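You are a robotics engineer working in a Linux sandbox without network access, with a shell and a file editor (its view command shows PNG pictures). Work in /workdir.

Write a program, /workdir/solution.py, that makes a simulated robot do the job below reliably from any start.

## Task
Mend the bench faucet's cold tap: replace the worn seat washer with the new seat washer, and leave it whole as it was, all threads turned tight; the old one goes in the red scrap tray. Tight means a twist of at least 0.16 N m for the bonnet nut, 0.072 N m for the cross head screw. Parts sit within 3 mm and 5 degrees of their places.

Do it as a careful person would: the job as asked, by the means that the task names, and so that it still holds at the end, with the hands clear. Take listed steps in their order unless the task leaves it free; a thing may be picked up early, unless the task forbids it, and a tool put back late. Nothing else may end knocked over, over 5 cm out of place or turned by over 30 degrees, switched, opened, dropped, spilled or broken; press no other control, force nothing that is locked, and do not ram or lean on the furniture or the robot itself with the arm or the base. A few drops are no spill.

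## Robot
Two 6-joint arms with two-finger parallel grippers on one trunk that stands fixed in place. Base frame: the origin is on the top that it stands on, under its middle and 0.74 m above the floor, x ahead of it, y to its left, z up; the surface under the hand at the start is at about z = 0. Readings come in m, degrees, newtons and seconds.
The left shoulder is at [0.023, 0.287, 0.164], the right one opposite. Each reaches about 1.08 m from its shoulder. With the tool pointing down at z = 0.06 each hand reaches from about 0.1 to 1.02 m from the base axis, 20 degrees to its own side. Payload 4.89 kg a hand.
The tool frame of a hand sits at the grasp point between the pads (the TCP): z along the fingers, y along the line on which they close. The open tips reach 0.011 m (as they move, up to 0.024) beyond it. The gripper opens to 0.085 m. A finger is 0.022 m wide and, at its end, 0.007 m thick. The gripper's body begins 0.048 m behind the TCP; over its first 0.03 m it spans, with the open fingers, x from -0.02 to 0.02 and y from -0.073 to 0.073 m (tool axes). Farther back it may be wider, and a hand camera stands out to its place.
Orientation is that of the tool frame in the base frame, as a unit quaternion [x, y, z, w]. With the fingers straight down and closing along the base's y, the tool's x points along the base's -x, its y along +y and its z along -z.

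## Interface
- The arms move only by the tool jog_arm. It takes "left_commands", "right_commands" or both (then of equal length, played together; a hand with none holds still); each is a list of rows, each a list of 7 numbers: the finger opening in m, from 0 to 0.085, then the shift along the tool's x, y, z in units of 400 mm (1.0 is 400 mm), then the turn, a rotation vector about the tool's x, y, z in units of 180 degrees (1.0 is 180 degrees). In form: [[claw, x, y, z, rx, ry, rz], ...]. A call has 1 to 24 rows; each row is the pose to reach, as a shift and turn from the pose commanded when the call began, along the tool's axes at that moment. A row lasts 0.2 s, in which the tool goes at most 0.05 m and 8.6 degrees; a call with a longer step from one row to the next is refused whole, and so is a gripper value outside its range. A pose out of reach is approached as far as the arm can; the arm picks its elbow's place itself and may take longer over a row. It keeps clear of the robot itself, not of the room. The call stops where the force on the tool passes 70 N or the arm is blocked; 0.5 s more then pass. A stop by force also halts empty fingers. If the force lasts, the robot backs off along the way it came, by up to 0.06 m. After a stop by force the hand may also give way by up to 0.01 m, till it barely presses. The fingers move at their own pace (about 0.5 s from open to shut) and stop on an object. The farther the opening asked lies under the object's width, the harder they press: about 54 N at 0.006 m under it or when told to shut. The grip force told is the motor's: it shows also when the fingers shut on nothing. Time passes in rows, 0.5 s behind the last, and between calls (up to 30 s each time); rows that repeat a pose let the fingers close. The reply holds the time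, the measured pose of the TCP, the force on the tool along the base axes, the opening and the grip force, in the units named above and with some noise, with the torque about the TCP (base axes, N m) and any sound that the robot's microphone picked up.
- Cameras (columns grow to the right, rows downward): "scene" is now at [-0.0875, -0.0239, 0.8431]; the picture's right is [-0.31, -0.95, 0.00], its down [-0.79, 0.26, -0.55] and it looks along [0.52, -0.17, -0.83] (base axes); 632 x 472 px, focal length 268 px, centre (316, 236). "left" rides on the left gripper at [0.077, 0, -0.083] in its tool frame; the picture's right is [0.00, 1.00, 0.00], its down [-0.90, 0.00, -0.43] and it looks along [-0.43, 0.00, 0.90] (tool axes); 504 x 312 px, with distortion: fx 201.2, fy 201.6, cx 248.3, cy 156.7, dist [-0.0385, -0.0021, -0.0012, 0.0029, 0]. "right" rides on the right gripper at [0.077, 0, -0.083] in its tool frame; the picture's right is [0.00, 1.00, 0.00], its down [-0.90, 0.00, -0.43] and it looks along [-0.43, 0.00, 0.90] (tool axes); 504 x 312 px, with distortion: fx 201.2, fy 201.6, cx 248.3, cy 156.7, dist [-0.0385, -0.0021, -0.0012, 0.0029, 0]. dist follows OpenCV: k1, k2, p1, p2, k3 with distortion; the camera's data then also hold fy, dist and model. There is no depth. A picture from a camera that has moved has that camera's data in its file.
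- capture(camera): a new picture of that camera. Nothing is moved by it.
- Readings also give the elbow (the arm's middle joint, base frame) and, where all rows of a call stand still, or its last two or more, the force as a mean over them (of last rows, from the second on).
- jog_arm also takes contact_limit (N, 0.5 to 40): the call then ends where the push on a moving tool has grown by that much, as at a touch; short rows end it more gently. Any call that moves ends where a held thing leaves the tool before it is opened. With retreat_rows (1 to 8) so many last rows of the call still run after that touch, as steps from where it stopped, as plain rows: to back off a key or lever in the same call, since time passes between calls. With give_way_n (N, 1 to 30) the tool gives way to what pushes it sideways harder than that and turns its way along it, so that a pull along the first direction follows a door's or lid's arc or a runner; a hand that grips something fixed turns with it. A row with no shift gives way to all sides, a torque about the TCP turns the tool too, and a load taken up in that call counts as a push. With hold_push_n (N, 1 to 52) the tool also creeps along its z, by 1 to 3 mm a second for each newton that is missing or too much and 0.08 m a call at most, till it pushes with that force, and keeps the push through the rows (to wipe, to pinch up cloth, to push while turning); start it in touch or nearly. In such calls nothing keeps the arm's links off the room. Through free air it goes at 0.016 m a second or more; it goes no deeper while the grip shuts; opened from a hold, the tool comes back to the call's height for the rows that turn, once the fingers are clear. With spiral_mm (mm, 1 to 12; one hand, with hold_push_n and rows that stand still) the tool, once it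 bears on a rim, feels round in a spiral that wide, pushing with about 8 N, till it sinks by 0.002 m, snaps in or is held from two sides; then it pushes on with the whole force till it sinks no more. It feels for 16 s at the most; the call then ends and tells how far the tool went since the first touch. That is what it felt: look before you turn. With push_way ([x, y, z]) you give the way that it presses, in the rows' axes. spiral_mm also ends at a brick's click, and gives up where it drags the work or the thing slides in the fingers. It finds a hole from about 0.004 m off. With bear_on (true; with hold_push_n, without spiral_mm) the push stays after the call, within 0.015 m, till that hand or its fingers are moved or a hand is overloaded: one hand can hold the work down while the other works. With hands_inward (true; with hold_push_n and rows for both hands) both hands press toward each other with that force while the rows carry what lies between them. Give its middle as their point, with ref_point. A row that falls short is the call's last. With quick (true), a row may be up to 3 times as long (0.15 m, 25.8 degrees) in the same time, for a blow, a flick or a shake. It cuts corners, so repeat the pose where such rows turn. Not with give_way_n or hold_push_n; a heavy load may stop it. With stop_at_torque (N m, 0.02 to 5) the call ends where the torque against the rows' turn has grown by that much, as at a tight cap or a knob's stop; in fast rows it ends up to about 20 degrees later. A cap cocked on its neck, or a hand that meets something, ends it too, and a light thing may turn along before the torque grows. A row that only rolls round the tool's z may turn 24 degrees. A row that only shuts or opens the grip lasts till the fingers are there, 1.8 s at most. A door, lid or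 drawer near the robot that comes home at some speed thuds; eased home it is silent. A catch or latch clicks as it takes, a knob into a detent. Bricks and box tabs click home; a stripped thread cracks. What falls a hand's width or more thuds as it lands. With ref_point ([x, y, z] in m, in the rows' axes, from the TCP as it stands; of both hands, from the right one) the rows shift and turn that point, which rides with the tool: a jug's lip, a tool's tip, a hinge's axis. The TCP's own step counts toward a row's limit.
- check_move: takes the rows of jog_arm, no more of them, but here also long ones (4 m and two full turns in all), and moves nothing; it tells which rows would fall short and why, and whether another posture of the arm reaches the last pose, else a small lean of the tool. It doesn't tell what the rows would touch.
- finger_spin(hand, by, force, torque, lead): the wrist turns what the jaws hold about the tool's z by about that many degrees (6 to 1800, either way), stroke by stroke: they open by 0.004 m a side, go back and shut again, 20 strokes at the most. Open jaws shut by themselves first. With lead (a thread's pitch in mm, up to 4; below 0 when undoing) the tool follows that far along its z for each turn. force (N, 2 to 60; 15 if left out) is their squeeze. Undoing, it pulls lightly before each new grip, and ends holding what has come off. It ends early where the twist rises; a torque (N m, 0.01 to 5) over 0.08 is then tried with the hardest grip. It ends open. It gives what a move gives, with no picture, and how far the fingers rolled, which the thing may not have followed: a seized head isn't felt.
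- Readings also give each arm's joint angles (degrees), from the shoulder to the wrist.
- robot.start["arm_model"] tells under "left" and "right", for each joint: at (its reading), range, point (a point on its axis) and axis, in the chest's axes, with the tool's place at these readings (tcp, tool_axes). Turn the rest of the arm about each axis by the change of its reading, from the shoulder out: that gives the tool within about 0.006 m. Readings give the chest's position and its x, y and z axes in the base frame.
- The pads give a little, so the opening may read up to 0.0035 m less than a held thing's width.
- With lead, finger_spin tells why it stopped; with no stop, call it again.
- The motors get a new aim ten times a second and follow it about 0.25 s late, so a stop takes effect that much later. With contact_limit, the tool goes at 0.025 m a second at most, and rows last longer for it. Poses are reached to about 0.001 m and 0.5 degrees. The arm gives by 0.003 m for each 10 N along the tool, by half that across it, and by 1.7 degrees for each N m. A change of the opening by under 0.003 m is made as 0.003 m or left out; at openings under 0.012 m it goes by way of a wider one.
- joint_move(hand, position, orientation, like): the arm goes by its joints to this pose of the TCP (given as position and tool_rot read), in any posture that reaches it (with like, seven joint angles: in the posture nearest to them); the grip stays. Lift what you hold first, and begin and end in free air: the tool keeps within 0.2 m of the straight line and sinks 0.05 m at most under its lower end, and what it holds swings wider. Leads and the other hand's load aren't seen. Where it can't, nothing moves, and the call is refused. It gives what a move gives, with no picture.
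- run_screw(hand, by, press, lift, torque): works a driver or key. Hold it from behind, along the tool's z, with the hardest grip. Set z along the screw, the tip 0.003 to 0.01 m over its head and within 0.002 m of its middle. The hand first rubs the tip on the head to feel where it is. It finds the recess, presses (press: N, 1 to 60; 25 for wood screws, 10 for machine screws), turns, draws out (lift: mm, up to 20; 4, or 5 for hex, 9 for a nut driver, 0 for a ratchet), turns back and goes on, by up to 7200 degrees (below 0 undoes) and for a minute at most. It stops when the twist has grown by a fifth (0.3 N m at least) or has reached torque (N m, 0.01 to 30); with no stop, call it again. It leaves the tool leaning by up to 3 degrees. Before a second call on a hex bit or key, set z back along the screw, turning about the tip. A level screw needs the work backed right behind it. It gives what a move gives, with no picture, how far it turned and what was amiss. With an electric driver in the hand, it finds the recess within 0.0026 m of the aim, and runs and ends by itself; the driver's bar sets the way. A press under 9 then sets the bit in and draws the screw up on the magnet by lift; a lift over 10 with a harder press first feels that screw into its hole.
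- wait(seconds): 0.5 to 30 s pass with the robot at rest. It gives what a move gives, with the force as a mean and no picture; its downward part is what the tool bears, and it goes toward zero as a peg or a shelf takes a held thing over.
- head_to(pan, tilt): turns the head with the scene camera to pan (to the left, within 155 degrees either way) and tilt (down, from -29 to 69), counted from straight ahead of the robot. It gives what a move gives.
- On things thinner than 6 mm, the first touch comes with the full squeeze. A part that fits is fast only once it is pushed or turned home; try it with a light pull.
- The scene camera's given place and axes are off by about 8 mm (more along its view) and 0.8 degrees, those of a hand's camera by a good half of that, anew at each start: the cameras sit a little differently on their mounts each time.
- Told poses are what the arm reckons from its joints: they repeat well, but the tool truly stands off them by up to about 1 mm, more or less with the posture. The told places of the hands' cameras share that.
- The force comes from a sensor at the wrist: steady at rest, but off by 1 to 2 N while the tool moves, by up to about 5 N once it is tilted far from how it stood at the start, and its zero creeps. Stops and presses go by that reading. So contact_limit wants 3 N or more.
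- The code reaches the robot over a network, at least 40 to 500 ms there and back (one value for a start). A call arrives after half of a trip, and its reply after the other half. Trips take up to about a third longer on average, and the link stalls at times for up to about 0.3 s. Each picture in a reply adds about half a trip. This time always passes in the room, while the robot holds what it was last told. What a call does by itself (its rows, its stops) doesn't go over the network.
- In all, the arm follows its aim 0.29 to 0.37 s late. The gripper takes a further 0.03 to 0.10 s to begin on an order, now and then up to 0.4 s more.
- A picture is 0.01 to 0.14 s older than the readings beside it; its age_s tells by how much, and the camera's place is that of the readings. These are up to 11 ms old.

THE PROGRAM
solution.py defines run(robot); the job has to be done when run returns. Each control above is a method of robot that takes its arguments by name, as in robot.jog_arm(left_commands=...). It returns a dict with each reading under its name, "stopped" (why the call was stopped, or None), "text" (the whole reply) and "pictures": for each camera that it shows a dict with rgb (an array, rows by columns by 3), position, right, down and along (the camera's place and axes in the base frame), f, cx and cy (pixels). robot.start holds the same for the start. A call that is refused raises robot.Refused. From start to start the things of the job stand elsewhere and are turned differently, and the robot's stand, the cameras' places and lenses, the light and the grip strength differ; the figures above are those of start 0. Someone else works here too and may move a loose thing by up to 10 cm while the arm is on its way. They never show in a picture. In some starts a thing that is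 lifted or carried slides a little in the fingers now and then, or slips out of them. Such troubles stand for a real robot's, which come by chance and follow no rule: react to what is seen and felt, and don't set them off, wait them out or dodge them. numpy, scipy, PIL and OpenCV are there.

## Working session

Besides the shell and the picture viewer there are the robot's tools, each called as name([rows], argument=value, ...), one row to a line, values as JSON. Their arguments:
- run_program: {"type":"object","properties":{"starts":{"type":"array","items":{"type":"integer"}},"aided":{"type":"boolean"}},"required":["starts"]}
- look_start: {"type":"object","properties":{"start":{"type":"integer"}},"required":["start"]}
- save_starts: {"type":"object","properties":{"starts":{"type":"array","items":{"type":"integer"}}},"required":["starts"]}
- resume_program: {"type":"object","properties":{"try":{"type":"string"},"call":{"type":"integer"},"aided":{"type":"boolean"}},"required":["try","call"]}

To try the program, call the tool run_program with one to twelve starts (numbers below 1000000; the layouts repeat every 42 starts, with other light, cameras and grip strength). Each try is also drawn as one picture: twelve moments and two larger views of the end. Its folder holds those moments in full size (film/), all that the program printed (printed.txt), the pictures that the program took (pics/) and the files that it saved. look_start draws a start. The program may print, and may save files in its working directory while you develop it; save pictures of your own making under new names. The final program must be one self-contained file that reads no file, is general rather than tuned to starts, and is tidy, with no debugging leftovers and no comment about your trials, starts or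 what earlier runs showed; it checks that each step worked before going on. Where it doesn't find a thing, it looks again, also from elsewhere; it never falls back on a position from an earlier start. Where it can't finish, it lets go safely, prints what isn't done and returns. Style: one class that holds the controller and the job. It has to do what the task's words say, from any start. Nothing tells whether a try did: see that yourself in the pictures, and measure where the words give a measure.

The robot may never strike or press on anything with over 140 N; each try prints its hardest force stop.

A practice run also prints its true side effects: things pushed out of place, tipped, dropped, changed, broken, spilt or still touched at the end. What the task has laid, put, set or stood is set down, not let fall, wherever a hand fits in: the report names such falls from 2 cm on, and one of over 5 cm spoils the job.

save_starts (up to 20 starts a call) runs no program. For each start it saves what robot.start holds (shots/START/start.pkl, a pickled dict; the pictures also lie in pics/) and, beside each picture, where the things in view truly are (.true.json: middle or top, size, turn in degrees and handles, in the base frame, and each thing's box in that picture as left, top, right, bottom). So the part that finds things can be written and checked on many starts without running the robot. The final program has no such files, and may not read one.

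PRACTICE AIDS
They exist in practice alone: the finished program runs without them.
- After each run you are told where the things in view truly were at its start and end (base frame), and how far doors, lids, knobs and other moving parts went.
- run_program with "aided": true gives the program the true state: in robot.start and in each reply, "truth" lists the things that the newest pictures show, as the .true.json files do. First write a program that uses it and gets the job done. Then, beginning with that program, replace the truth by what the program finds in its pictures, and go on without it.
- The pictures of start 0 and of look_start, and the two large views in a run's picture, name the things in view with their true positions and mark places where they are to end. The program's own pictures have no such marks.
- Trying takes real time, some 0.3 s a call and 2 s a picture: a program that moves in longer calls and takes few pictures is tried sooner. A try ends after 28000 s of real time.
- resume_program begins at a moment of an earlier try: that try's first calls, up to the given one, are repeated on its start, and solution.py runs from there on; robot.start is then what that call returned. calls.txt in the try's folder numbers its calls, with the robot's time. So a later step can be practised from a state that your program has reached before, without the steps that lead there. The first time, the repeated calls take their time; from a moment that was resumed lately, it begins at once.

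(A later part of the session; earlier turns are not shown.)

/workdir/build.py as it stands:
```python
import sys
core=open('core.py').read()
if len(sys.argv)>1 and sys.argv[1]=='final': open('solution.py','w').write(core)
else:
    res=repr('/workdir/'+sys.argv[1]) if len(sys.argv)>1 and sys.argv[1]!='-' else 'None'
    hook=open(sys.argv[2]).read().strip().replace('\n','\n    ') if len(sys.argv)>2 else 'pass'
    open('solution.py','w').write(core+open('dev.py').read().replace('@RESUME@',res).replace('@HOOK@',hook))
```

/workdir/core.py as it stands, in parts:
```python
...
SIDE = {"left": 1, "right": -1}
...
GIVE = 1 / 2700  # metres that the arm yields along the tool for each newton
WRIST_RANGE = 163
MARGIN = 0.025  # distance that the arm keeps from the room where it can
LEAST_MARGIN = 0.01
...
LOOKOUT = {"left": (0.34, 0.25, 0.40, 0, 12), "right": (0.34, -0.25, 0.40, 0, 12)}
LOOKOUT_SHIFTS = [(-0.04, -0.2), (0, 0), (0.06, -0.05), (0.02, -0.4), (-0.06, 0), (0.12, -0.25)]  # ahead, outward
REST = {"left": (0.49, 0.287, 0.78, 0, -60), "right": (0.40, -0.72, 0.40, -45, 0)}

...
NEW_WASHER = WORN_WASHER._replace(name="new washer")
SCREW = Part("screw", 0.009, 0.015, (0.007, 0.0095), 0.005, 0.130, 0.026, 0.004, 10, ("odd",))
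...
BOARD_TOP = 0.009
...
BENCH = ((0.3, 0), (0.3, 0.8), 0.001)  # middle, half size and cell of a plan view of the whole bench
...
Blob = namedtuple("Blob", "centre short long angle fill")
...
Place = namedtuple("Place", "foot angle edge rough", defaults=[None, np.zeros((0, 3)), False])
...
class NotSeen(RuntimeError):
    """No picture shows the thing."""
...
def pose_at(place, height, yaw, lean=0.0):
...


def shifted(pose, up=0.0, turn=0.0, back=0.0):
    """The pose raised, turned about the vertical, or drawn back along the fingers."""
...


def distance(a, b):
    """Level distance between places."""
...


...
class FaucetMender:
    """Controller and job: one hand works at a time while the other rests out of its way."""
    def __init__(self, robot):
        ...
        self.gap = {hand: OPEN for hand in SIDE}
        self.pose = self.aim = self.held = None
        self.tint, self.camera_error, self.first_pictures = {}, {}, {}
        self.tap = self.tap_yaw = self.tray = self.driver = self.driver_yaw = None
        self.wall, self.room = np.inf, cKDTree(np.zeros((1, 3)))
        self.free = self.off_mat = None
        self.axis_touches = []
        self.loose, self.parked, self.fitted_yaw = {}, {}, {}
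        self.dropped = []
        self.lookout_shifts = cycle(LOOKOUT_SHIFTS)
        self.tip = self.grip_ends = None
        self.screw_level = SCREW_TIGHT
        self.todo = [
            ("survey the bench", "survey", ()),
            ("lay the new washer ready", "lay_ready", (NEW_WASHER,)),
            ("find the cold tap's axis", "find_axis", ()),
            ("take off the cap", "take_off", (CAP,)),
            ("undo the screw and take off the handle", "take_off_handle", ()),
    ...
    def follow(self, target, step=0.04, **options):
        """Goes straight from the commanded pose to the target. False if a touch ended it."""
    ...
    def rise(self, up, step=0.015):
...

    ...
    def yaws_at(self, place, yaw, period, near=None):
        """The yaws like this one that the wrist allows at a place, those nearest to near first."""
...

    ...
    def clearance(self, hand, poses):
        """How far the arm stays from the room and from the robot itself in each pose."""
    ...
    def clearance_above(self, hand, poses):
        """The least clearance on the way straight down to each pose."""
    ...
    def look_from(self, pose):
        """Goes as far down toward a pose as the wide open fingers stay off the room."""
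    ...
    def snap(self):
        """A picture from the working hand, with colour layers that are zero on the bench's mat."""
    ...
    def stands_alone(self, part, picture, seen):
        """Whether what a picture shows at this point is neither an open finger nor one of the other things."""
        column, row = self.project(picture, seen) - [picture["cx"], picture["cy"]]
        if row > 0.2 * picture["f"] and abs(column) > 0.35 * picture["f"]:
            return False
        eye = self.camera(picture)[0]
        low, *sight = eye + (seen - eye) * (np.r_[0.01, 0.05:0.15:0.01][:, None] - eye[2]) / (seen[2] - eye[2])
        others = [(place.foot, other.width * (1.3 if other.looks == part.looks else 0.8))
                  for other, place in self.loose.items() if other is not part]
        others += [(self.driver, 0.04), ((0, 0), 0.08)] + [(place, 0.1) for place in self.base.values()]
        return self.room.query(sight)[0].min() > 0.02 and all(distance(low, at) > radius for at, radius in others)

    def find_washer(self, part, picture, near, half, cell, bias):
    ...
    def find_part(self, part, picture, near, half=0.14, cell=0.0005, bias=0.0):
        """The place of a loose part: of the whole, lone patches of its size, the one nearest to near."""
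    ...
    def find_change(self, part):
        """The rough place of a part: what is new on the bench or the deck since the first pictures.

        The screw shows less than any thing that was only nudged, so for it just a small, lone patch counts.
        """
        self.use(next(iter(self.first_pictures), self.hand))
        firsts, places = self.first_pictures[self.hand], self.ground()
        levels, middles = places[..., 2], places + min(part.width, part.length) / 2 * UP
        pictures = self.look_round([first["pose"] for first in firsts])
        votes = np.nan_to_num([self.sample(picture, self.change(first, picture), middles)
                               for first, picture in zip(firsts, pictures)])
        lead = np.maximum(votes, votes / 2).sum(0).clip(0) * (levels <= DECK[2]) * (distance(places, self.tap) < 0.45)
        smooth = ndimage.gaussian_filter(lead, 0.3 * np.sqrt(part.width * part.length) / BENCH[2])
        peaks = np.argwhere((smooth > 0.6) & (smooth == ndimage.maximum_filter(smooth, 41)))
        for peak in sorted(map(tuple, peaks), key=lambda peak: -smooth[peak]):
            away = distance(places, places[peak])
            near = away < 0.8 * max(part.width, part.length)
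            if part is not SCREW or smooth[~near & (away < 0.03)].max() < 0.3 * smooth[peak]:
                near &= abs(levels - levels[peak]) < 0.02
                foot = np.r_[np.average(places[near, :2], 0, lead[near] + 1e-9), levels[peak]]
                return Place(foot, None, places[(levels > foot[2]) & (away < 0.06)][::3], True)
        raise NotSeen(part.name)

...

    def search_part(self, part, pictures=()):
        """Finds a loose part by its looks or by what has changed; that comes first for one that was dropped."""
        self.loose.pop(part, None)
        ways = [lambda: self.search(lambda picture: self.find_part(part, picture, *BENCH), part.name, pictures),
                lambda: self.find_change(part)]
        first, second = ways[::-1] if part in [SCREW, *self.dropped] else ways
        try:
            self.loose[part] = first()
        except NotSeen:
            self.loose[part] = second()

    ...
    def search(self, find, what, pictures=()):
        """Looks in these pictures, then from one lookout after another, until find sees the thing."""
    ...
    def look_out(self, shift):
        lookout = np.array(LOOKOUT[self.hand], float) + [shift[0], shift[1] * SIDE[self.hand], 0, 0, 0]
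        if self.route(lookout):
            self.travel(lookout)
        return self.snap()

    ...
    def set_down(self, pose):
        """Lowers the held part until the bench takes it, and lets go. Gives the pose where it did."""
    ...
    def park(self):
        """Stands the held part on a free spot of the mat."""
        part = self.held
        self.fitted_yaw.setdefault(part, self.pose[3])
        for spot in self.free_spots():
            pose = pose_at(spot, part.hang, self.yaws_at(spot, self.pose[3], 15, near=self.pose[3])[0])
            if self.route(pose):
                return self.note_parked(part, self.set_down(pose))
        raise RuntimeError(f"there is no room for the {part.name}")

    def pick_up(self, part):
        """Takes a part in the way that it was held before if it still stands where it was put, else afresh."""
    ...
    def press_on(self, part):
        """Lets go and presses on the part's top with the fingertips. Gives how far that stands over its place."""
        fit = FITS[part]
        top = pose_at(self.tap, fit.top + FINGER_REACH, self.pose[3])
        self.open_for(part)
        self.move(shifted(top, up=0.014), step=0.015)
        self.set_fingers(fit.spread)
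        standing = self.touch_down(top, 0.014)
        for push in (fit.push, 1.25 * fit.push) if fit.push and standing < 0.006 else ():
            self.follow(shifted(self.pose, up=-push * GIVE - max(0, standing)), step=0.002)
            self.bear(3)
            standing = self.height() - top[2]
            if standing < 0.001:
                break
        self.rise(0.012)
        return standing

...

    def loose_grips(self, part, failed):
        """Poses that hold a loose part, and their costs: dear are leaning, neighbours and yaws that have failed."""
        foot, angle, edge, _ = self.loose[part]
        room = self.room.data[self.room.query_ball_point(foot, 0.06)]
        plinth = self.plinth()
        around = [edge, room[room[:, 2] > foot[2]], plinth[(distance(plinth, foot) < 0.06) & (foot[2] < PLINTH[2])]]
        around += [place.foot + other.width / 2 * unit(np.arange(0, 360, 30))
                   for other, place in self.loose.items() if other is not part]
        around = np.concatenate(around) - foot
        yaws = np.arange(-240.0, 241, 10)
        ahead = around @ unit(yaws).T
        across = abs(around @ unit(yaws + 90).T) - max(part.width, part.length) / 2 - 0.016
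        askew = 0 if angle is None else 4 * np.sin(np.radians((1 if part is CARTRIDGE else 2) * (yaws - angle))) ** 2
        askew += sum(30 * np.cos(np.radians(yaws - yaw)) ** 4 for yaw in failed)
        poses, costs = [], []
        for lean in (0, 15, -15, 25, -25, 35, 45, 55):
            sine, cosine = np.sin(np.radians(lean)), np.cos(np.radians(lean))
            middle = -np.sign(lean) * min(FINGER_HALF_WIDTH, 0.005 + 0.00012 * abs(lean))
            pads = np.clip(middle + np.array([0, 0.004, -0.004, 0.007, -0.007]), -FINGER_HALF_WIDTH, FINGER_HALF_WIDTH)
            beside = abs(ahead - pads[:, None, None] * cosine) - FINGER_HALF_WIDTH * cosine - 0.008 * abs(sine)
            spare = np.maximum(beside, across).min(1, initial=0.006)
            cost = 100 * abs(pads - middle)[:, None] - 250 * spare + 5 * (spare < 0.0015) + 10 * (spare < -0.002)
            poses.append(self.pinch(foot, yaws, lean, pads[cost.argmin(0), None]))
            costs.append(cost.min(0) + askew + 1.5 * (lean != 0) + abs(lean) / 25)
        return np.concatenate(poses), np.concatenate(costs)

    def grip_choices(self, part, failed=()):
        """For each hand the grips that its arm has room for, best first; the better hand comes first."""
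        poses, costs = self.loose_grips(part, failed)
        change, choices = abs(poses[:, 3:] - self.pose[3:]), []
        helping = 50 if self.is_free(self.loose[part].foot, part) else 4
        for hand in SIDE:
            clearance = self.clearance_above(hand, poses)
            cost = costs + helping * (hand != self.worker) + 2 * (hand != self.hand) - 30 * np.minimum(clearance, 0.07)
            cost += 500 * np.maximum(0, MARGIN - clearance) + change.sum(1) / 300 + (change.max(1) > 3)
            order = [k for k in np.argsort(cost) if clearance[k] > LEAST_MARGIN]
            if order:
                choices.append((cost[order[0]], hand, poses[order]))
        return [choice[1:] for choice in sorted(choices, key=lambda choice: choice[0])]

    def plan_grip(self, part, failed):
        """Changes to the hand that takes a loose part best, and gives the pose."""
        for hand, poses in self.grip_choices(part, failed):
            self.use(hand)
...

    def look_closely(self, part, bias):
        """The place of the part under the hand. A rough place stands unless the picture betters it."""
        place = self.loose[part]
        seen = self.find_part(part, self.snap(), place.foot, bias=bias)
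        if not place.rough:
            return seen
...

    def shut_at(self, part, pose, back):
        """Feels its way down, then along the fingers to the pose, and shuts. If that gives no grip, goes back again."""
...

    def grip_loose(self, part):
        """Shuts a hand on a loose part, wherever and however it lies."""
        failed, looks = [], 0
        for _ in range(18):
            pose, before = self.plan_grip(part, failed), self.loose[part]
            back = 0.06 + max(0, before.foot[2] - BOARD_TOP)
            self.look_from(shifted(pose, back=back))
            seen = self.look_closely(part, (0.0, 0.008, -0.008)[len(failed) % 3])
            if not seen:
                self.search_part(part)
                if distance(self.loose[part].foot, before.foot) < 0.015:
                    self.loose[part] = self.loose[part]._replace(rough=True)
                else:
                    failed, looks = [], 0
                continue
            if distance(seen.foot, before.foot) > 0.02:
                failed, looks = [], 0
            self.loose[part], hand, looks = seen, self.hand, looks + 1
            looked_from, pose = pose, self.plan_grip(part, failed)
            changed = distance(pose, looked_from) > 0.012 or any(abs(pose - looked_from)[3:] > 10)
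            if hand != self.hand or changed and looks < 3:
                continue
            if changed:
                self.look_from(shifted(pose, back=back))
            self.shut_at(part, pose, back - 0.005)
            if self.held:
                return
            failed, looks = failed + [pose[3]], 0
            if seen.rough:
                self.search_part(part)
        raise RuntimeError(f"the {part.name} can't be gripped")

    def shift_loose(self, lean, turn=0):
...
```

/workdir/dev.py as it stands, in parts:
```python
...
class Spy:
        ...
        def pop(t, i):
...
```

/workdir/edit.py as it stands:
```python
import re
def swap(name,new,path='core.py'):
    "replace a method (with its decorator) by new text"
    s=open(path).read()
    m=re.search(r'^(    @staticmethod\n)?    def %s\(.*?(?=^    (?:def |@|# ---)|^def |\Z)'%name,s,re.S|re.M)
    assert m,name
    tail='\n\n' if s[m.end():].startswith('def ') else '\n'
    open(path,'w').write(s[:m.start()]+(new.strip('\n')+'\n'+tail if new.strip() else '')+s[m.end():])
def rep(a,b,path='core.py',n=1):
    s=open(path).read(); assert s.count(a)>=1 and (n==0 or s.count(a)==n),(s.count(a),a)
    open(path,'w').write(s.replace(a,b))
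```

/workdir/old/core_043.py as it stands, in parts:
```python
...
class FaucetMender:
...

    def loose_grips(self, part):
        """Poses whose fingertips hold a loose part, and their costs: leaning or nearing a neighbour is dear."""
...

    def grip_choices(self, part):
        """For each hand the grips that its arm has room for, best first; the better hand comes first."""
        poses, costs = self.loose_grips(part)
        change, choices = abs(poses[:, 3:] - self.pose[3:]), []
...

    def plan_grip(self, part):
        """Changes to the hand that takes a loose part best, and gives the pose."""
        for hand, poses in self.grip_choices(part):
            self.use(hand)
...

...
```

View /workdir/v/a.png

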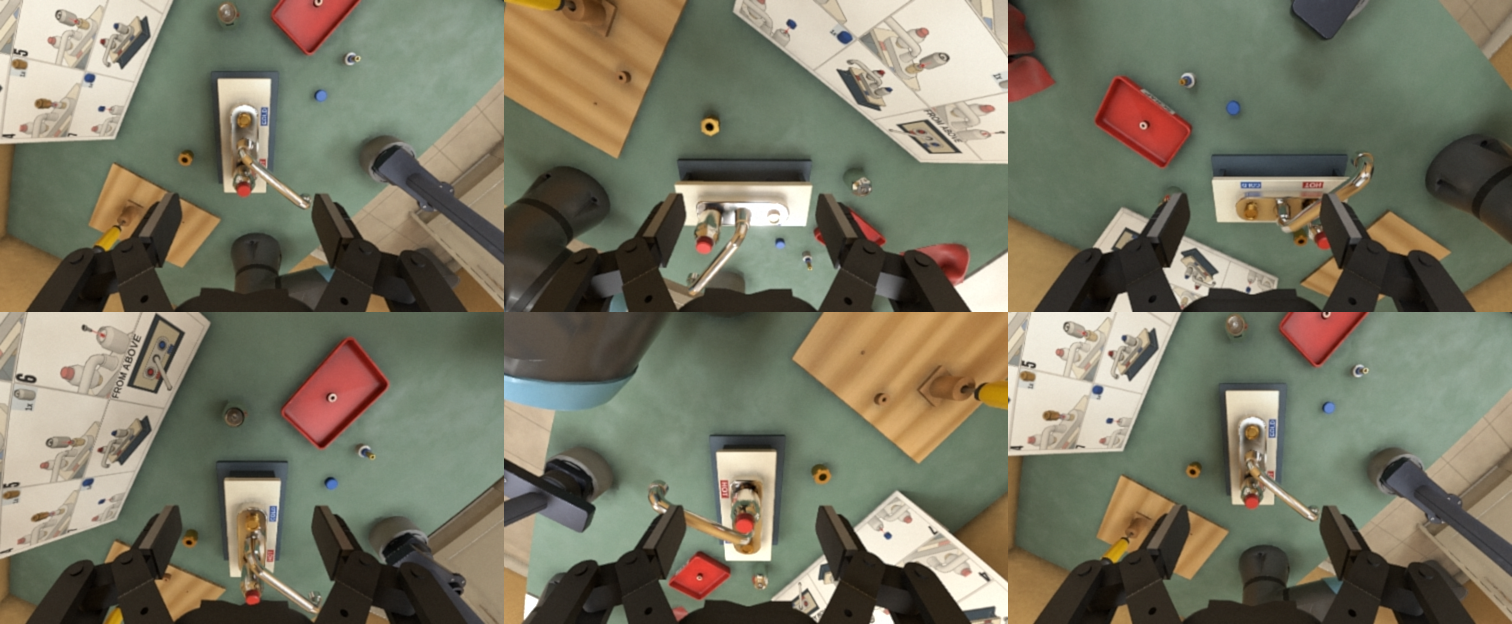

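```bash
cd /workdir && cat > v/e5.py <<'EOF'
import sys; sys.path.insert(0,'.')
from edit import *
rep('''LOOKOUT_SHIFTS = [(-0.04, -0.2), (0, 0), (0.06, -0.05), (0.02, -0.4), (-0.06, 0), (0.12, -0.25)]  # ahead, outward
''','''# Other lookouts: so far ahead and outward of that one, and leaning so much more.
LOOKOUT_SHIFTS = [(-0.04, -0.2, 0), (0, 0, 0), (0.06, -0.05, 0), (0.02, -0.4, 0), (-0.06, 0, 0), (0.12, -0.25, 0),
                  (0.1, 0.18, -25), (0.12, -0.1, -25), (0.12, -0.4, -25)]
''')
rep("[shift[0], shift[1] * SIDE[self.hand], 0, 0, 0]","[shift[0], shift[1] * SIDE[self.hand], 0, 0, shift[2]]")
rep('''        self.dropped = []
''','''        self.dropped, self.misses = [], []
''')
rep('''        others += [(self.driver, 0.04), ((0, 0), 0.08)] + [(place, 0.1) for place in self.base.values()]
''','''        others += [(self.driver, 0.04), ((0, 0), 0.08)] + [(place, 0.1) for place in self.base.values()]
        others += [(place, 0.015) for place in self.ruled_out()]
''')
rep('''        smooth = ndimage.gaussian_filter(lead,''','''        for place in self.ruled_out():
            lead[distance(places, place) < 0.02] = 0
        smooth = ndimage.gaussian_filter(lead,''')
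swap('search_part','''
    def failed_yaws(self, place):
        return [yaw for foot, yaw in self.misses if distance(foot, place) < 0.02]

    def ruled_out(self):
        """Places where the fingers have come up empty three times."""
        return [foot for foot, _ in self.misses if len(self.failed_yaws(foot)) > 2]

    def search_part(self, part, pictures=()):
        """Finds a loose part by its looks or by what has changed; that comes first for one that was dropped.

        A place that was ruled out counts again when there is no other.
        """
        self.loose.pop(part, None)
        ways = [lambda: self.search(lambda picture: self.find_part(part, picture, *BENCH), part.name, pictures),
                lambda: self.find_change(part)]
        for way in ways[::-1] if part in [SCREW, *self.dropped] else ways:
            with suppress(NotSeen):
                self.loose[part] = way()
                return
        doubtful = [foot for foot in self.ruled_out() if len(self.failed_yaws(foot)) < 6]
        if not doubtful:
            raise NotSeen(part.name)
        self.loose[part] = Place(doubtful[-1], rough=True)
''')
swap('grip_loose','''
    def grip_loose(self, part):
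        """Shuts a hand on a loose part, wherever and however it lies."""
        looks = 0
        for _ in range(24):
            pose, before = self.plan_grip(part), self.loose[part]
            back = 0.06 + max(0, before.foot[2] - BOARD_TOP)
            self.look_from(shifted(pose, back=back))
            seen = self.look_closely(part)
            if not seen:
                self.search_part(part)
                if distance(self.loose[part].foot, before.foot) < 0.015:
                    self.loose[part] = self.loose[part]._replace(rough=True)
                looks = 0
                continue
            self.loose[part], hand = seen, self.hand
            looks = 1 + looks * (distance(seen.foot, before.foot) < 0.02)
            looked_from, pose = pose, self.plan_grip(part)
            changed = distance(pose, looked_from) > 0.012 or any(abs(pose - looked_from)[3:] > 10)
            if hand != self.hand or changed and looks < 3:
                continue
            if changed:
                self.look_from(shifted(pose, back=back))
            self.shut_at(part, pose, back - 0.005)
            if self.held:
                self.misses = []
                return
            self.misses, looks = self.misses + [(seen.foot, pose[3])], 0
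            if seen.rough:
                self.search_part(part)
        raise RuntimeError(f"the {part.name} can't be gripped")
''')
rep('''    def look_closely(self, part, bias):''','''    def look_closely(self, part):''')
rep('''        seen = self.find_part(part, self.snap(), place.foot, bias=bias)
''','''        bias = (0.0, 0.008, -0.008)[len(self.failed_yaws(place.foot)) % 3]
        seen = self.find_part(part, self.snap(), place.foot, bias=bias)
''')
rep("def plan_grip(self, part, failed):","def plan_grip(self, part):")
rep("in self.grip_choices(part, failed):","in self.grip_choices(part):")
rep("def grip_choices(self, part, failed=()):","def grip_choices(self, part):")
rep("self.loose_grips(part, failed)","self.loose_grips(part)")
rep("def loose_grips(self, part, failed):","def loose_grips(self, part):")
rep("for yaw in failed)","for yaw in self.failed_yaws(foot))")
rep('''                    self.set_down(pose)
                    self.loose[part] = Place(spot)
''','''                    self.set_down(pose)
                    self.loose[part] = Place(spot)
                    self.rise(0.13 * (lean > 60), step=0.04)
''')
rep('''            self.follow(shifted(self.pose, up=-push * GIVE - max(0, standing)), step=0.002)
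''','''            self.follow(shifted(self.pose, up=-min(push * GIVE + max(0, standing), MOST_PUSH * GIVE)), step=0.002)
''')
rep('''WRIST_RANGE = 163
''','''MOST_PUSH = 60
WRIST_RANGE = 163
''')
EOF
python v/e5.py && grep -n "failed" core.py; grep -h -A3 "feel<touch_down<press_home" runs/05[5-9]*/x_log.txt runs/062*/x_log.txt | grep "N press_home" | awk '{print int($12/4)*4}' | sort -n | uniq -c
```

```text
733:    def failed_yaws(self, place):
738:        return [foot for foot, _ in self.misses if len(self.failed_yaws(foot)) > 2]
752:        doubtful = [foot for foot in self.ruled_out() if len(self.failed_yaws(foot)) < 6]
1010:        """Poses that hold a loose part, and their costs: dear are leaning, neighbours and yaws that have failed."""
1022:        askew += sum(30 * np.cos(np.radians(yaws - yaw)) ** 4 for yaw in self.failed_yaws(foot))
1061:        bias = (0.0, 0.008, -0.008)[len(self.failed_yaws(place.foot)) % 3]
      1 0
      4 16
     13 20
      5 24
      3 36
      1 40
     15 44
      1 56
```

```bash
cd /workdir && python build.py && python -m pyflakes core.py 2>/dev/null; python -c "import solution"
```

```text
(no output)
```

run_program(starts=[87,90,94,95,97], aided=true)

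```text
start 87: the program ran to its end; ended at 1110 s after 659 calls; force stops 0; side effects: none; picture: runs/068_start87/film.png
truly, at the start (base frame, m): bench faucet middle [0.232, -0.174, 0.077], turned -128.0 degrees; fluted cold handle middle [0.224, -0.231, 0.116], turned -128.0 degrees; blue button cap middle [0.224, -0.231, 0.144], turned -128.0 degrees; faucet leaflet middle [0.525, -0.143, 0.133], turned -90.0 degrees; short cross screwdriver middle [0.32, 0.138, 0.086], turned -89.0 degrees; red shop towel middle [0.223, -0.724, 0.018], its own corners [[0.179, -0.715, 0.001], [0.144, -0.782, 0.015], [0.262, -0.872, 0.003], [0.241, -0.597, 0.001]], 33% lying open
truly, at the end (base frame, m): bench faucet middle [0.232, -0.173, 0.077], turned -128.0 degrees; new seat washer middle [0.224, -0.231, 0.096], turned 4.0 degrees; fluted cold handle middle [0.223, -0.231, 0.116], turned -130.0 degrees; blue button cap middle [0.223, -0.231, 0.144], turned -128.0 degrees; worn seat washer middle [0.211, -0.441, 0.01], turned 157.0 degrees; scrap top [0.213, -0.446, 0.004], turned -88.0 degrees; faucet leaflet middle [0.525, -0.143, 0.133], turned -90.0 degrees
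The cold tap has its new washer and is whole again.

start 90: the program ran to its end; ended at 1224 s after 651 calls; force stops 0; side effects: none; picture: runs/068_start90/film.png
truly, at the start (base frame, m): bench faucet middle [0.266, 0.115, 0.077], turned -56.0 degrees; new seat washer middle [0.231, 0.325, 0.006], turned 6.0 degrees; fluted cold handle middle [0.319, 0.089, 0.116], turned -56.0 degrees; blue button cap middle [0.319, 0.089, 0.144], turned -56.0 degrees; scrap top [0.318, -0.134, 0.004], turned -96.0 degrees; short cross screwdriver middle [0.423, 0.468, 0.086], turned -90.0 degrees; red scrap tray middle [0.318, -0.134, 0.011], turned -96.0 degrees; faucet parts board middle [0.362, 0.487, 0.03], turned -90.0 degrees; faucet leaflet middle [0.624, 0.096, 0.133], turned -90.0 degrees
truly, at the end (base frame, m): bench faucet middle [0.266, 0.114, 0.077], turned -56.0 degrees; fluted cold handle middle [0.319, 0.089, 0.116], turned -53.0 degrees; blue button cap middle [0.319, 0.089, 0.144], turned -41.0 degrees; bonnet nut middle [0.318, 0.088, 0.099], turned 88.0 degrees; worn seat washer middle [0.319, -0.134, 0.01], turned -52.0 degrees; scrap top [0.318, -0.134, 0.004], turned -96.0 degrees; short cross screwdriver middle [0.424, 0.467, 0.086], turned -94.0 degrees; faucet leaflet middle [0.624, 0.096, 0.133], turned -90.0 degrees
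The cold tap has its new washer and is whole again.

start 94: the program ran to its end; ended at 982 s after 611 calls; force stops 0; side effects: none; picture: runs/068_start94/film.png
truly, at the start (base frame, m): bench faucet middle [0.238, 0.141, 0.077], turned -54.0 degrees; new seat washer middle [0.205, 0.394, 0.015], turned 97.0 degrees; fluted cold handle middle [0.291, 0.117, 0.116], turned -54.0 degrees; blue button cap middle [0.291, 0.117, 0.144], turned -54.0 degrees; scrap top [0.306, -0.132, 0.004], turned -63.0 degrees; short cross screwdriver middle [0.368, 0.48, 0.086], turned -74.0 degrees; faucet leaflet middle [0.623, 0.133, 0.133], turned -88.0 degrees; faucet parts board middle [0.303, 0.482, 0.03], turned -74.0 degrees; red scrap tray middle [0.306, -0.132, 0.011], turned -63.0 degrees
truly, at the end (base frame, m): bench faucet middle [0.238, 0.141, 0.077], turned -54.0 degrees; fluted cold handle middle [0.291, 0.117, 0.116], turned -55.0 degrees; blue button cap middle [0.291, 0.116, 0.144], turned -43.0 degrees; bonnet nut middle [0.291, 0.117, 0.099], turned 91.0 degrees; worn seat washer middle [0.307, -0.132, 0.01], turned -52.0 degrees; scrap top [0.306, -0.132, 0.004], turned -63.0 degrees; short cross screwdriver middle [0.367, 0.478, 0.086], turned -77.0 degrees; faucet leaflet middle [0.623, 0.133, 0.133], turned -88.0 degrees
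The cold tap has its new washer and is whole again.

start 95: the program ran to its end; ended at 114 s after 71 calls; force stops 0; side effects: none; picture: runs/068_start95/film.png
truly, at the start (base frame, m): bench faucet middle [0.205, -0.166, 0.077], turned -78.0 degrees; fluted cold handle middle [0.244, -0.21, 0.116], turned -78.0 degrees; blue button cap middle [0.244, -0.21, 0.144], turned -78.0 degrees; scrap top [0.244, -0.456, 0.004], turned -108.0 degrees; short cross screwdriver middle [0.324, 0.135, 0.086], turned -90.0 degrees; faucet leaflet middle [0.515, -0.215, 0.133], turned -90.0 degrees; faucet parts board middle [0.263, 0.154, 0.03], turned -90.0 degrees
truly, at the end (base frame, m): bench faucet middle [0.205, -0.166, 0.077], turned -78.0 degrees; new seat washer middle [0.026, 0.206, 0.006], turned 154.0 degrees; fluted cold handle middle [0.244, -0.21, 0.116], turned -78.0 degrees; blue button cap middle [0.244, -0.21, 0.144], turned -78.0 degrees; scrap top [0.244, -0.456, 0.004], turned -108.0 degrees; short cross screwdriver middle [0.324, 0.135, 0.086], turned -90.0 degrees; faucet parts board middle [0.263, 0.154, 0.03], turned -90.0 degrees; red shop towel middle [0.223, -0.724, 0.018], its own corners [[0.179, -0.715, 0.001], [0.144, -0.782, 0.015], [0.262, -0.872, 0.003], [0.241, -0.597, 0.001]], 33% lying open
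Stopped: the left arm has no clear way. Not done: lay the new washer ready; find the cold tap's axis; take off the cap; undo the screw and take off the handle; take off the bonnet nut; pull the cartridge; take out the worn washer; put the worn washer in the scrap tray; fit the new washer; fit the cartridge; fit and tighten the bonnet nut; fit the handle and its screw; tighten the screw; fit the cap; clear the hand.

start 97: the program ran to its end; ended at 1060 s after 606 calls; force stops 0; side effects: none; picture: runs/068_start97/film.png
truly, at the start (base frame, m): bench faucet middle [0.272, -0.155, 0.077], turned -109.0 degrees; new seat washer middle [0.248, 0.044, 0.006], turned 90.0 degrees; fluted cold handle middle [0.282, -0.212, 0.116], turned -109.0 degrees; blue button cap middle [0.282, -0.212, 0.144], turned -109.0 degrees; scrap top [0.325, -0.439, 0.004], turned -102.0 degrees; short cross screwdriver middle [0.409, 0.19, 0.086], turned -86.0 degrees; red scrap tray middle [0.325, -0.439, 0.011], turned -102.0 degrees; red shop towel middle [0.323, -0.724, 0.018], its own corners [[0.279, -0.715, 0.001], [0.244, -0.782, 0.015], [0.362, -0.872, 0.003], [0.341, -0.597, 0.001]], 33% lying open; faucet leaflet middle [0.629, -0.217, 0.133], turned -89.0 degrees; faucet parts board middle [0.346, 0.205, 0.03], turned -86.0 degrees
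truly, at the end (base frame, m): bench faucet middle [0.271, -0.155, 0.077], turned -109.0 degrees; fluted cold handle middle [0.282, -0.212, 0.116], turned -108.0 degrees; blue button cap middle [0.282, -0.212, 0.144], turned -110.0 degrees; worn seat washer middle [0.326, -0.438, 0.01], turned 146.0 degrees; scrap top [0.325, -0.439, 0.004], turned -102.0 degrees; faucet leaflet middle [0.629, -0.217, 0.133], turned -89.0 degrees; red scrap tray middle [0.325, -0.439, 0.011], turned -102.0 degrees
The cold tap has its new washer and is whole again.
```

```bash
cd /workdir; cut -c1-200 runs/068_start95/x_log.txt | grep -v "capture" | awk '!/check:/ || ++c<6' | tail -70
```

```text
  1    2.7 l   340.0   249.5  399.5    0.1  11.9 F   0.0  -0.6   0.1 Tz -0.02 g 85.3  0N move<survey  
  2    5.7 r   339.4  -250.6  400.2    0.0  11.9 F  -0.1   0.4  -0.1 Tz  0.07 g 85.3  0N move<survey  
  4    7.8 r   340.1  -249.7  399.7    0.1  11.9 F   0.0   0.7   0.0 Tz  0.06 g 85.3  0N move<travel<hand_over<survey  
  5   11.4 r   400.0  -720.3  397.3  -44.9   0.3 F  -0.2   0.3  -0.2 Tz -0.01 g 85.3  0N move<hand_over<survey  
  6   12.8 l   340.6   250.5  400.4    0.1  11.9 F   0.5  -1.1  -0.2 Tz -0.03 g 85.3  0N move<hand_over<survey  
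 10   16.6 l   299.1    50.3  399.7   -0.3  12.2 F   0.3   1.2  -0.1 Tz  0.03 g 85.3  0N move<travel<look_out<search<survey  
   ~find_part new washer [0.0777 0.1244 0.    ] angle 0 n=856 err 10.5 true [0.086, 0.131, 0.006] tilt 0 yaw 158.0
== call 11 t 17 done: survey the bench worker right tap-true [ -6.6 -14.4]
 13   24.8 l   339.6   250.3  399.5   -0.3  11.9 F  -0.2  -0.4  -0.1 Tz -0.01 g 85.3  0N move<travel<hand_over<use<plan_grip<grip_loose<take_loose<la  
 14   28.2 l   489.8   286.6  779.9   -0.3 -60.0 F   0.7   0.8  -1.6 Tz -0.16 g 85.3  0N move<hand_over<use<plan_grip<grip_loose<take_loose<lay_ready  
 15   31.9 r   341.7  -249.9  400.7   -0.5  11.6 F   0.0   0.3   0.4 Tz  0.03 g 85.3  0N move<hand_over<use<plan_grip<grip_loose<take_loose<lay_ready  
 17   36.1 r   239.2  -223.1  330.3  101.2   0.0 F  -0.2   0.1   0.1 Tz  0.01 g 85.3  0N move<travel<look_round<sight_caps<calibrate_camera<use<plan_  
 19   38.8 r   239.2  -223.2  330.3   11.3  -0.3 F  -0.3   0.2   0.1 Tz  0.00 g 85.3  0N roll<turn_to<travel<look_round<sight_caps<calibrate_camera<u  
 20   40.2 r   238.6  -224.5  330.0   11.3  -0.3 F   0.1  -0.1   0.0 Tz  0.00 g 85.3  0N move<travel<look_round<sight_caps<calibrate_camera<use<plan_  
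 22   42.9 r   238.6  -224.5  329.9  -78.6  -0.1 F   0.4   0.0   0.4 Tz  0.00 g 85.3  0N roll<turn_to<travel<look_round<sight_caps<calibrate_camera<u  
 23   44.5 r   238.6  -224.5  329.9  -78.6  -0.1 F   0.7  -0.1   0.3 Tz  0.00 g 85.3  0N move<travel<look_round<sight_caps<calibrate_camera<use<plan_  
 25   46.9 r   238.1  -223.7  230.5  -79.0   0.2 F   0.4   0.0   0.8 Tz  0.02 g 85.3  0N move<travel<look_round<sight_caps<calibrate_camera<use<plan_  
 27   49.6 r   238.1  -223.6  230.4   11.1   0.2 F  -0.6   0.1   0.4 Tz  0.01 g 85.3  0N roll<turn_to<travel<look_round<sight_caps<calibrate_camera<u  
 28   51.0 r   238.1  -223.6  230.4   11.1   0.2 F  -0.4  -0.4   0.4 Tz  0.01 g 85.3  0N move<travel<look_round<sight_caps<calibrate_camera<use<plan_  
 30   53.8 r   237.9  -224.1  230.3  101.2   0.1 F  -1.1   0.0   0.9 Tz  0.00 g 85.3  0N roll<turn_to<travel<look_round<sight_caps<calibrate_camera<u  
 31   55.2 r   237.9  -224.0  230.3  101.2   0.1 F  -0.9  -0.4   1.0 Tz  0.00 g 85.3  0N move<travel<look_round<sight_caps<calibrate_camera<use<plan_  
 35   59.2 r   359.9  -250.4  229.5   50.6   0.1 F  -0.5   0.4   0.6 Tz  0.00 g 85.3  0N move<travel<look_from<grip_loose<take_loose<lay_ready  
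 36   62.8 r    93.0   123.8  209.3    0.0  15.1 F   0.4   0.2  -0.5 Tz  0.06 g 85.3  0N move<travel<look_from<grip_loose<take_loose<lay_ready  
 37   64.8 r    93.1   125.1   86.4    0.1  15.1 F  -0.4   1.8   0.6 Tz  0.13 g 85.3  0N move<travel<look_from<grip_loose<take_loose<lay_ready  
   ~find_part new washer [ 0.0866  0.131  -0.    ] angle 0 n=1710 err 0.6 true [0.086, 0.131, 0.006] tilt 0 yaw 158.0
 40   68.3 r    93.1   124.9   86.5    0.1  15.1 F  -0.2   0.7  -0.3 Tz  0.10 g 29.1  0N set_fingers<open_for<shut_at<grip_loose<take_loose<lay_ready  
 41   70.1 r   100.3   131.0   81.1    0.1  15.1 F  -1.1   0.1   0.0 Tz  0.06 g 29.1  0N feel<shut_at<grip_loose<take_loose<lay_ready  
 42   71.5 r   100.2   131.0   81.1    0.1  15.1 F  -1.1   0.1   0.2 Tz  0.06 g 29.1  0N move<settle<shut_at<grip_loose<take_loose<lay_ready  
 43   75.6 r    86.6   131.3   27.9    0.1  15.1 F   0.7   1.1  -0.4 Tz  0.11 g 29.1  0N feel<shut_at<grip_loose<take_loose<lay_ready  
   ~moved 43 new seat washer [0.086, 0.131, 0.006] -> [0.026, 0.206, 0.006] yaw 158.0 154.0 tilt 0
 44   77.6 r    86.7   131.3   27.9    0.1  15.1 F   0.5   1.1  -0.2 Tz  0.10 g  6.5  0N set_fingers<close_on<shut_at<grip_loose<take_loose<lay_ready  
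 45   79.6 r    86.7   131.3   27.9    0.1  15.1 F   0.5   1.2  -0.3 Tz  0.12 g 29.1  0N set_fingers<open_for<shut_at<grip_loose<take_loose<lay_ready  
 46   81.6 r   100.9   131.9   81.6    0.1  15.1 F   0.1   0.9  -1.3 Tz  0.08 g 29.1  0N move<shut_at<grip_loose<take_loose<lay_ready  
 47   83.0 r   100.8   131.3   86.5    0.1  15.1 F  -0.2   1.2  -0.6 Tz  0.08 g 29.1  0N move<rise<shut_at<grip_loose<take_loose<lay_ready  
 48 check: short reaches<route<plan_grip<grip_loose<take_loose<lay_ready | right hand would fall short: row 10, 11, 12, 13, 14, 15, 16, 17, 18 (row 10: the arm would meet the other arm; short by 0.014
 49 check: short reaches<route<plan_grip<grip_loose<take_loose<lay_ready | right hand would fall short: row 7, 8, 9, 10, 11, 12, 13, 14, 15 (row 7: the arm would meet the other arm; short by 0.014 m a
 50 check: short reaches<route<plan_grip<grip_loose<take_loose<lay_ready | right hand would fall short: row 13, 14, 15, 16, 17, 18, 19, 20, 21 (row 13: the arm would meet the other arm; short by 0.014
 51 check: short reaches<route<plan_grip<grip_loose<take_loose<lay_ready | right hand would fall short: row 13, 14, 15, 16, 17, 18, 19, 20, 21 (row 13: the arm would meet the other arm; short by 0.014
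 52 check: short reaches<route<plan_grip<grip_loose<take_loose<lay_ready | right hand would fall short: row 10, 11, 12, 13, 14, 15, 16, 17, 18 (row 10: the arm would meet the other arm; short by 0.014
 56   87.8 r   113.6   131.6  134.1    0.1  15.2 F   0.3   0.6  -0.5 Tz  0.06 g 85.3  0N move<travel<look_from<grip_loose<take_loose<lay_ready  
 57   89.3 r   113.7   131.3  209.7    0.1  15.1 F  -0.1   1.2  -0.9 Tz  0.08 g 85.3  0N move<travel<look_from<grip_loose<take_loose<lay_ready  
 58   91.9 r   103.0   111.6  209.7  -50.1  24.7 F   0.0   0.5  -0.6 Tz  0.08 g 85.3  0N move<travel<look_from<grip_loose<take_loose<lay_ready  
 59   94.0 r   103.2   111.6   82.8  -50.0  24.9 F  -0.6   0.6   0.6 Tz  0.06 g 85.3  0N move<travel<look_from<grip_loose<take_loose<lay_ready  
   ~find_part new washer [0.0273 0.2057 0.    ] angle 0 n=0 err 1.4 true [0.026, 0.206, 0.006] tilt 0 yaw 154.0
 62   96.8 r   116.3    94.7  128.4  -50.0  24.9 F  -0.1   1.0  -0.8 Tz  0.09 g 85.3  0N move<travel<hand_over<use<plan_grip<grip_loose<take_loose<la  
 63   98.5 r   116.5    95.1  209.3  -50.0  24.9 F   0.2   0.3   0.0 Tz  0.07 g 85.3  0N move<travel<hand_over<use<plan_grip<grip_loose<take_loose<la  
 64  102.2 r   340.0  -250.1  400.3    0.0  12.0 F   0.0   0.3  -0.3 Tz  0.05 g 85.3  0N move<travel<hand_over<use<plan_grip<grip_loose<take_loose<la  
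 65  105.8 r   399.3  -720.3  400.6  -45.2  -0.2 F  -0.3   0.7   0.2 Tz  0.01 g 85.3  0N move<hand_over<use<plan_grip<grip_loose<take_loose<lay_ready  
 66  109.2 l   340.3   249.9  400.0    0.0  11.8 F   0.1  -0.7   0.6 Tz -0.01 g 85.3  0N move<hand_over<use<plan_grip<grip_loose<take_loose<lay_ready  
 70  112.3 l   340.5   250.0  400.2    0.0  11.7 F   0.2  -0.2   0.3 Tz  0.01 g 85.3  0N set_fingers<let_go_safely  
 71  113.7 l   340.5   250.0  400.2    0.0  11.7 F  -0.1  -0.5   0.2 Tz -0.01 g 85.3  0N feel<let_go_safely  
```

```bash
cd /workdir && for s in 87 90 94 97; do echo "=== $s"; grep "~watch_driver True\|~screw_stroke False\|held.*screwdriver\|done: undo\|done: tighten\|!!" runs/068_start$s/x_log.txt | cut -c1-140; done
```

```text
=== 87
   ~held 141 short cross screwdriver [ 0.6  0.  37.8] tilt 1 
== call 239 t 389 done: undo the screw and take off the handle tip [  2.1   0.4 106.9]
   ~held 540 short cross screwdriver [ 1.7 -0.3 38.4] tilt 2 
   ~held 585 short cross screwdriver [ 1.8 -0.3 42.6] tilt 3 (SLID)
   ~watch_driver True tip [  4.6   0.2 111.5]
   ~held 620 short cross screwdriver [ 0.7  0.2 43.8] tilt 0 (SLID)
   ~watch_driver True tip [ -0.9   0.  112.8]
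== call 628 t 1063 done: tighten the screw tip [ -0.9   0.  112.8]
=== 90
   ~held 171 short cross screwdriver [ 0.6  0.5 37.7] tilt 1 
   ~held 208 short cross screwdriver [ 2.  -0.2 41.4] tilt 1 (SLID)
   ~watch_driver True tip [  3.5  -0.3 110.4]
   ~watch_driver True tip [  3.8  -0.3 111.7]
   ~held 238 short cross screwdriver [ 2.  -0.4 43.7] tilt 2 (SLID)
== call 277 t 500 done: undo the screw and take off the handle tip [  3.   -0.  111.8]
   ~held 524 short cross screwdriver [ 0.9 -0.5 38.2] tilt 2 
   ~held 541 short cross screwdriver [ 1.9 -0.2 40.9] tilt 2 (SLID)
   ~watch_driver True tip [  4.5  -0.1 109.2]
   ~held 587 short cross screwdriver [ 0.5 -0.5 43.5] tilt 0 (SLID)
   ~watch_driver True tip [  0.3   0.1 112.7]
== call 619 t 1170 done: tighten the screw tip [  0.5  -0.2 112.7]
=== 94
   ~held 134 short cross screwdriver [-0.1  0.1 38.5] tilt 1 
   ~held 155 short cross screwdriver [ 2.   0.  38.5] tilt 1 (SLID)
   ~held 165 short cross screwdriver [ 0.5 -1.2 38.8] tilt 2 (SLID)
   ~held 170 short cross screwdriver [ 2.2 -0.2 38.8] tilt 1 (SLID)
   ~held 172 short cross screwdriver [ 0.4 -1.1 38.9] tilt 2 (SLID)
   ~held 198 short cross screwdriver [ 1.2 -0.2 41.8] tilt 2 (SLID)
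   ~watch_driver True tip [  2.6  -0.2 110.6]
== call 237 t 373 done: undo the screw and take off the handle tip [  2.7   0.2 110.3]
   ~held 493 short cross screwdriver [ 1.6  0.2 38.6] tilt 2 
   ~held 494 short cross screwdriver [ 1.6  0.2 42. ] tilt 2 (SLID)
   ~watch_driver True tip [  6.4   0.  109.6]
   ~watch_driver True tip [  1.6   0.  112. ]
   ~held 509 short cross screwdriver [ 1.8  0.6 43.9] tilt 0 (SLID)
   ~held 536 short cross screwdriver [ 1.4 -1.2 43.1] tilt 0 (SLID)
   ~held 555 short cross screwdriver [ 2.   0.7 44. ] tilt 0 (SLID)
   ~held 561 short cross screwdriver [ 1.1 -1.2 44. ] tilt 0 (SLID)
   ~held 571 short cross screwdriver [-0.   0.6 43.8] tilt 0 (SLID)
   ~watch_driver True tip [  0.2  -0.2 111.1]
== call 581 t 936 done: tighten the screw tip [  0.2  -0.2 111.1]
=== 97
   ~held 136 short cross screwdriver [ 1.4 -0.3 38.2] tilt 2 
   ~held 144 short cross screwdriver [ 1.1  0.3 41.1] tilt 2 (SLID)
   ~watch_driver True tip [  2.6   0.  109.1]
   ~held 180 short cross screwdriver [ 1.3  0.1 43.9] tilt 0 (SLID)
   ~watch_driver True tip [  1.3  -0.1 112.8]
== call 236 t 406 done: undo the screw and take off the handle tip [  0.9   0.3 112.5]
   ~held 486 short cross screwdriver [ 1.1 -0.2 38.2] tilt 1 
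   ~held 496 short cross screwdriver [ 1.9 -0.2 42.5] tilt 0 (SLID)
   ~watch_driver True tip [  2.2   0.  110.9]
   ~held 525 short cross screwdriver [ 1.5 -0.3 44.5] tilt 0 (SLID)
   ~watch_driver True tip [  1.    0.4 112.8]
== call 575 t 1011 done: tighten the screw tip [  1.5  -0.  112.5]
```

```bash
cd /workdir && cat v/probe.py | head -40; ls runs/068_start95; tail -8 runs/068_start95/calls.txt | cut -c1-200
```

```text
import numpy as np
def run(robot):
    seen={}
    def look():
        for o in robot.capture(camera="left").get("truth") or []: seen[o["name"]]=o
    for o in robot.capture(camera="scene").get("truth") or []: seen[o["name"]]=o
    look()
    for pos,yaw in (((0.42,0.2,0.25),-146),((0.2,0.02,0.25),34),((0.40,-0.02,0.25),124),((0.22,0.25,0.25),-56)):
        from scipy.spatial.transform import Rotation as R
        q=(R.from_euler("z",yaw,degrees=True)*R.from_quat([0,1,0,0])).as_quat()
        try: robot.joint_move(hand="left",position=list(pos),orientation=q.tolist()); look()
        except robot.Refused as e: print(e)
    for n,o in seen.items():
        if "washer" in n: print(n,o["centre"],o.get("yaw"),o.get("tilt"))
calls.txt
film
film.png
pics
printed.txt
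solution.py
x_ck11.pkl
x_log.txt
64 102.2 s jog_arm
65 105.8 s jog_arm
66 109.2 s jog_arm
67 109.7 s check_move
68 110.1 s check_move
69 110.5 s check_move
70 112.3 s jog_arm
71 113.7 s jog_arm
```

View /workdir/runs/068_start95/film.png

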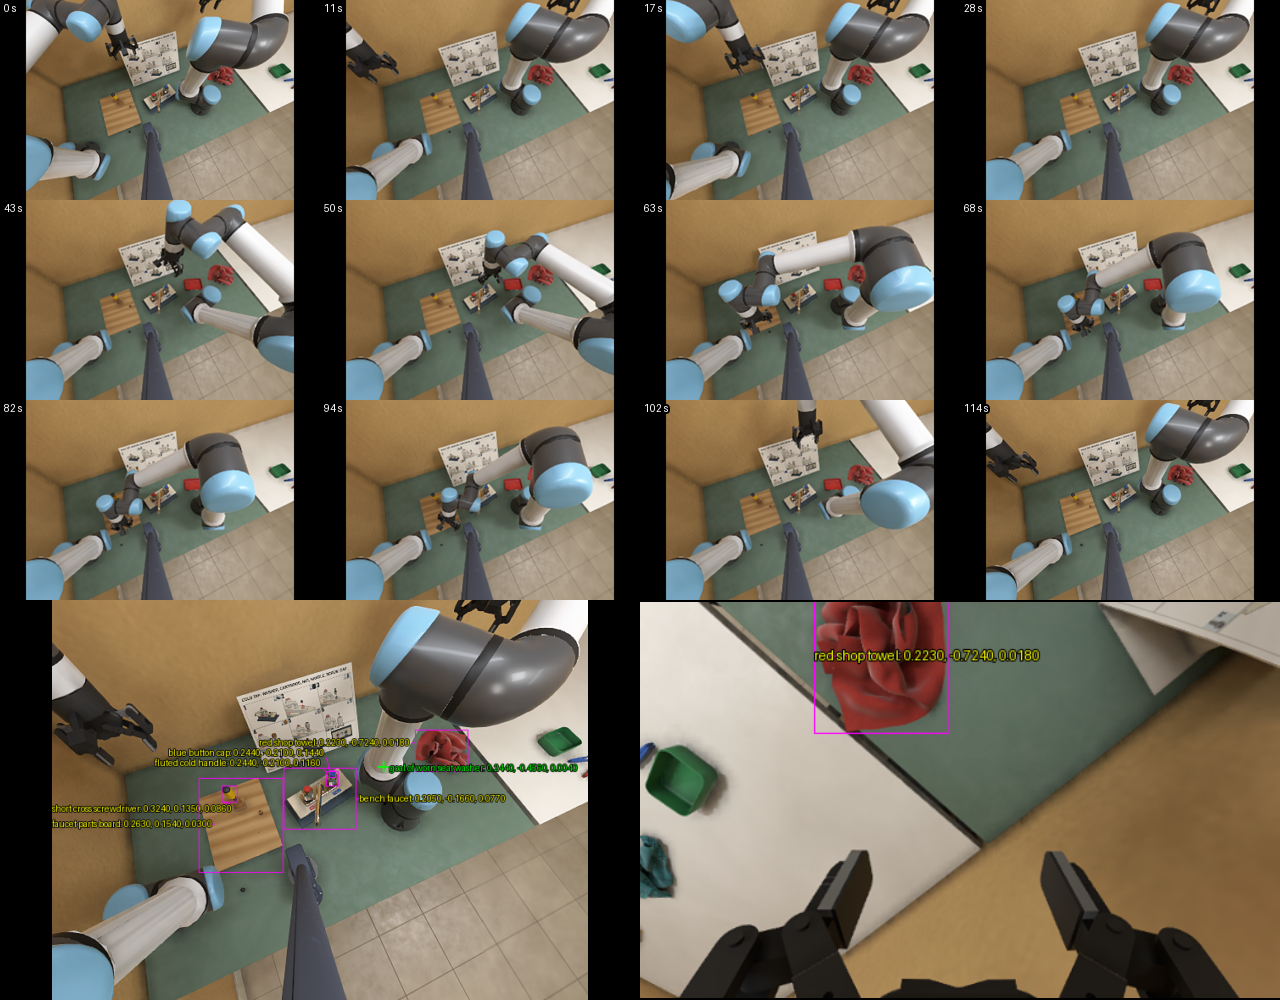

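```bash
cd /workdir && grep "^ 6[0-9] check" runs/068_start95/x_log.txt | cut -c1-330; cat > v/load.py <<'EOF'
import sys, pickle, types; sys.path.insert(0,'.')
import numpy as np, core
from core import *
np.set_printoptions(suppress=True, precision=3, linewidth=170)
def load(ck, start='shots/0/start.pkl'):
    import glob
    st=pickle.load(open(start if glob.glob(start) else glob.glob('shots/*/start.pkl')[0],'rb'))
    job=FaucetMender(types.SimpleNamespace(start=st))
    saved=pickle.load(open(ck,'rb')); saved.pop('n'); true=saved.pop('true')
    parts={p.name:p for p in vars(core).values() if isinstance(p,Part)}
    saved["loose"]={n:Place(v[0]) for n,v in saved["loose"].items()}
    for k in ("parked","fitted_yaw","loose"): saved[k]={parts[n]:v for n,v in saved[k].items()}
    saved['tray']=Blob(*saved['tray']); saved['held']=None; saved.pop('todo'); saved['dropped']=[]
    job.__dict__.update(saved); job.true=true
    job.reaches=lambda c: True
    return job
EOF
python - <<'EOF'
import sys; sys.path.insert(0,'v')
from load import *
job=load('runs/068_start95/x_ck11.pkl')
print(job.base, job.tap, job.tap_yaw, job.wall)
job.loose[NEW_WASHER]=Place(np.array([0.0273,0.2057,0]))
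for hand,poses in job.grip_choices(NEW_WASHER):
    print(hand,len(poses)); 
    for p in poses[:6]: print(p, job.clearance_above(hand,p))
poses,costs=job.loose_grips(NEW_WASHER)
for hand in SIDE:
    c=job.clearance_above(hand,poses); k=c.argsort()[::-1][:4]; print(hand,poses[k],c[k])
job.hand='left'
for yaw in job.yaws_at(job.tap,job.tap_yaw,90):
    print(yaw,[job.clearance('left',pose_at(job.tap,z,yaw)) for z in (0.33,0.23)])
EOF
```

```text
 67 check: short reaches<route<travel<look_round<sight_caps<calibrate_camera< | left hand would fall short: row 6, 7, 8, 9, 10, 11, 12 (row 6: the arm would meet the other arm; short by 0.016 m and 1.0 degrees; no clear posture reaches the last pose from here; it does with the tool turned by [-15.0, -3.0, 0.0] degrees about the 
 68 check: short reaches<route<travel<look_round<sight_caps<calibrate_camera< | left hand would fall short: row 9, 10, 11, 12, 13, 14, 15 (row 9: the arm would meet the other arm; short by 0.018 m and 0.0 degrees; no clear posture reaches the last pose from here; it does with the tool turned by [-15.0, -3.0, 0.0] degrees about t
 69 check: short reaches<route<travel<look_round<sight_caps<calibrate_camera< | left hand would fall short: row 9, 10, 11, 12, 13, 14, 15 (row 9: the arm would meet the other arm; short by 0.017 m and 0.0 degrees; no clear posture reaches the last pose from here; it does with the tool turned by [-15.0, -3.0, 0.0] degrees about t
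{'left': array([0.06 , 0.42 , 0.164]), 'right': array([ 0.06 , -0.42 ,  0.164])} [ 0.237 -0.224  0.   ] -78.7103747905447 0.5400000000000013
left 9
[  0.034   0.194   0.025 -60.     55.   ] [0.042]
[  0.036   0.195   0.025 -50.     55.   ] [0.038]
[  0.038   0.197   0.025 -40.     55.   ] [0.029]
[  0.039   0.199   0.025 -30.     55.   ] [0.021]
[  0.04    0.201   0.025 -20.     55.   ] [0.015]
[  0.041   0.203   0.025 -10.     55.   ] [0.013]
left [[  0.034   0.194   0.025 -60.     55.   ]
 [  0.036   0.195   0.025 -50.     55.   ]
 [  0.038   0.197   0.025 -40.     55.   ]
 [  0.039   0.199   0.025 -30.     55.   ]] [0.042 0.038 0.029 0.021]
right [[  0.03    0.192   0.025 -80.     55.   ]
 [  0.032   0.193   0.025 -70.     55.   ]
 [  0.034   0.194   0.025 -60.     55.   ]
 [  0.036   0.195   0.025 -50.     55.   ]] [-0.035 -0.036 -0.037 -0.038]
-78.7103747905447 [array([0.005]), array([0.007])]
11.289625209455295 [array([-0.004]), array([0.007])]
-168.7103747905447 [array([0.005]), array([0.007])]
```

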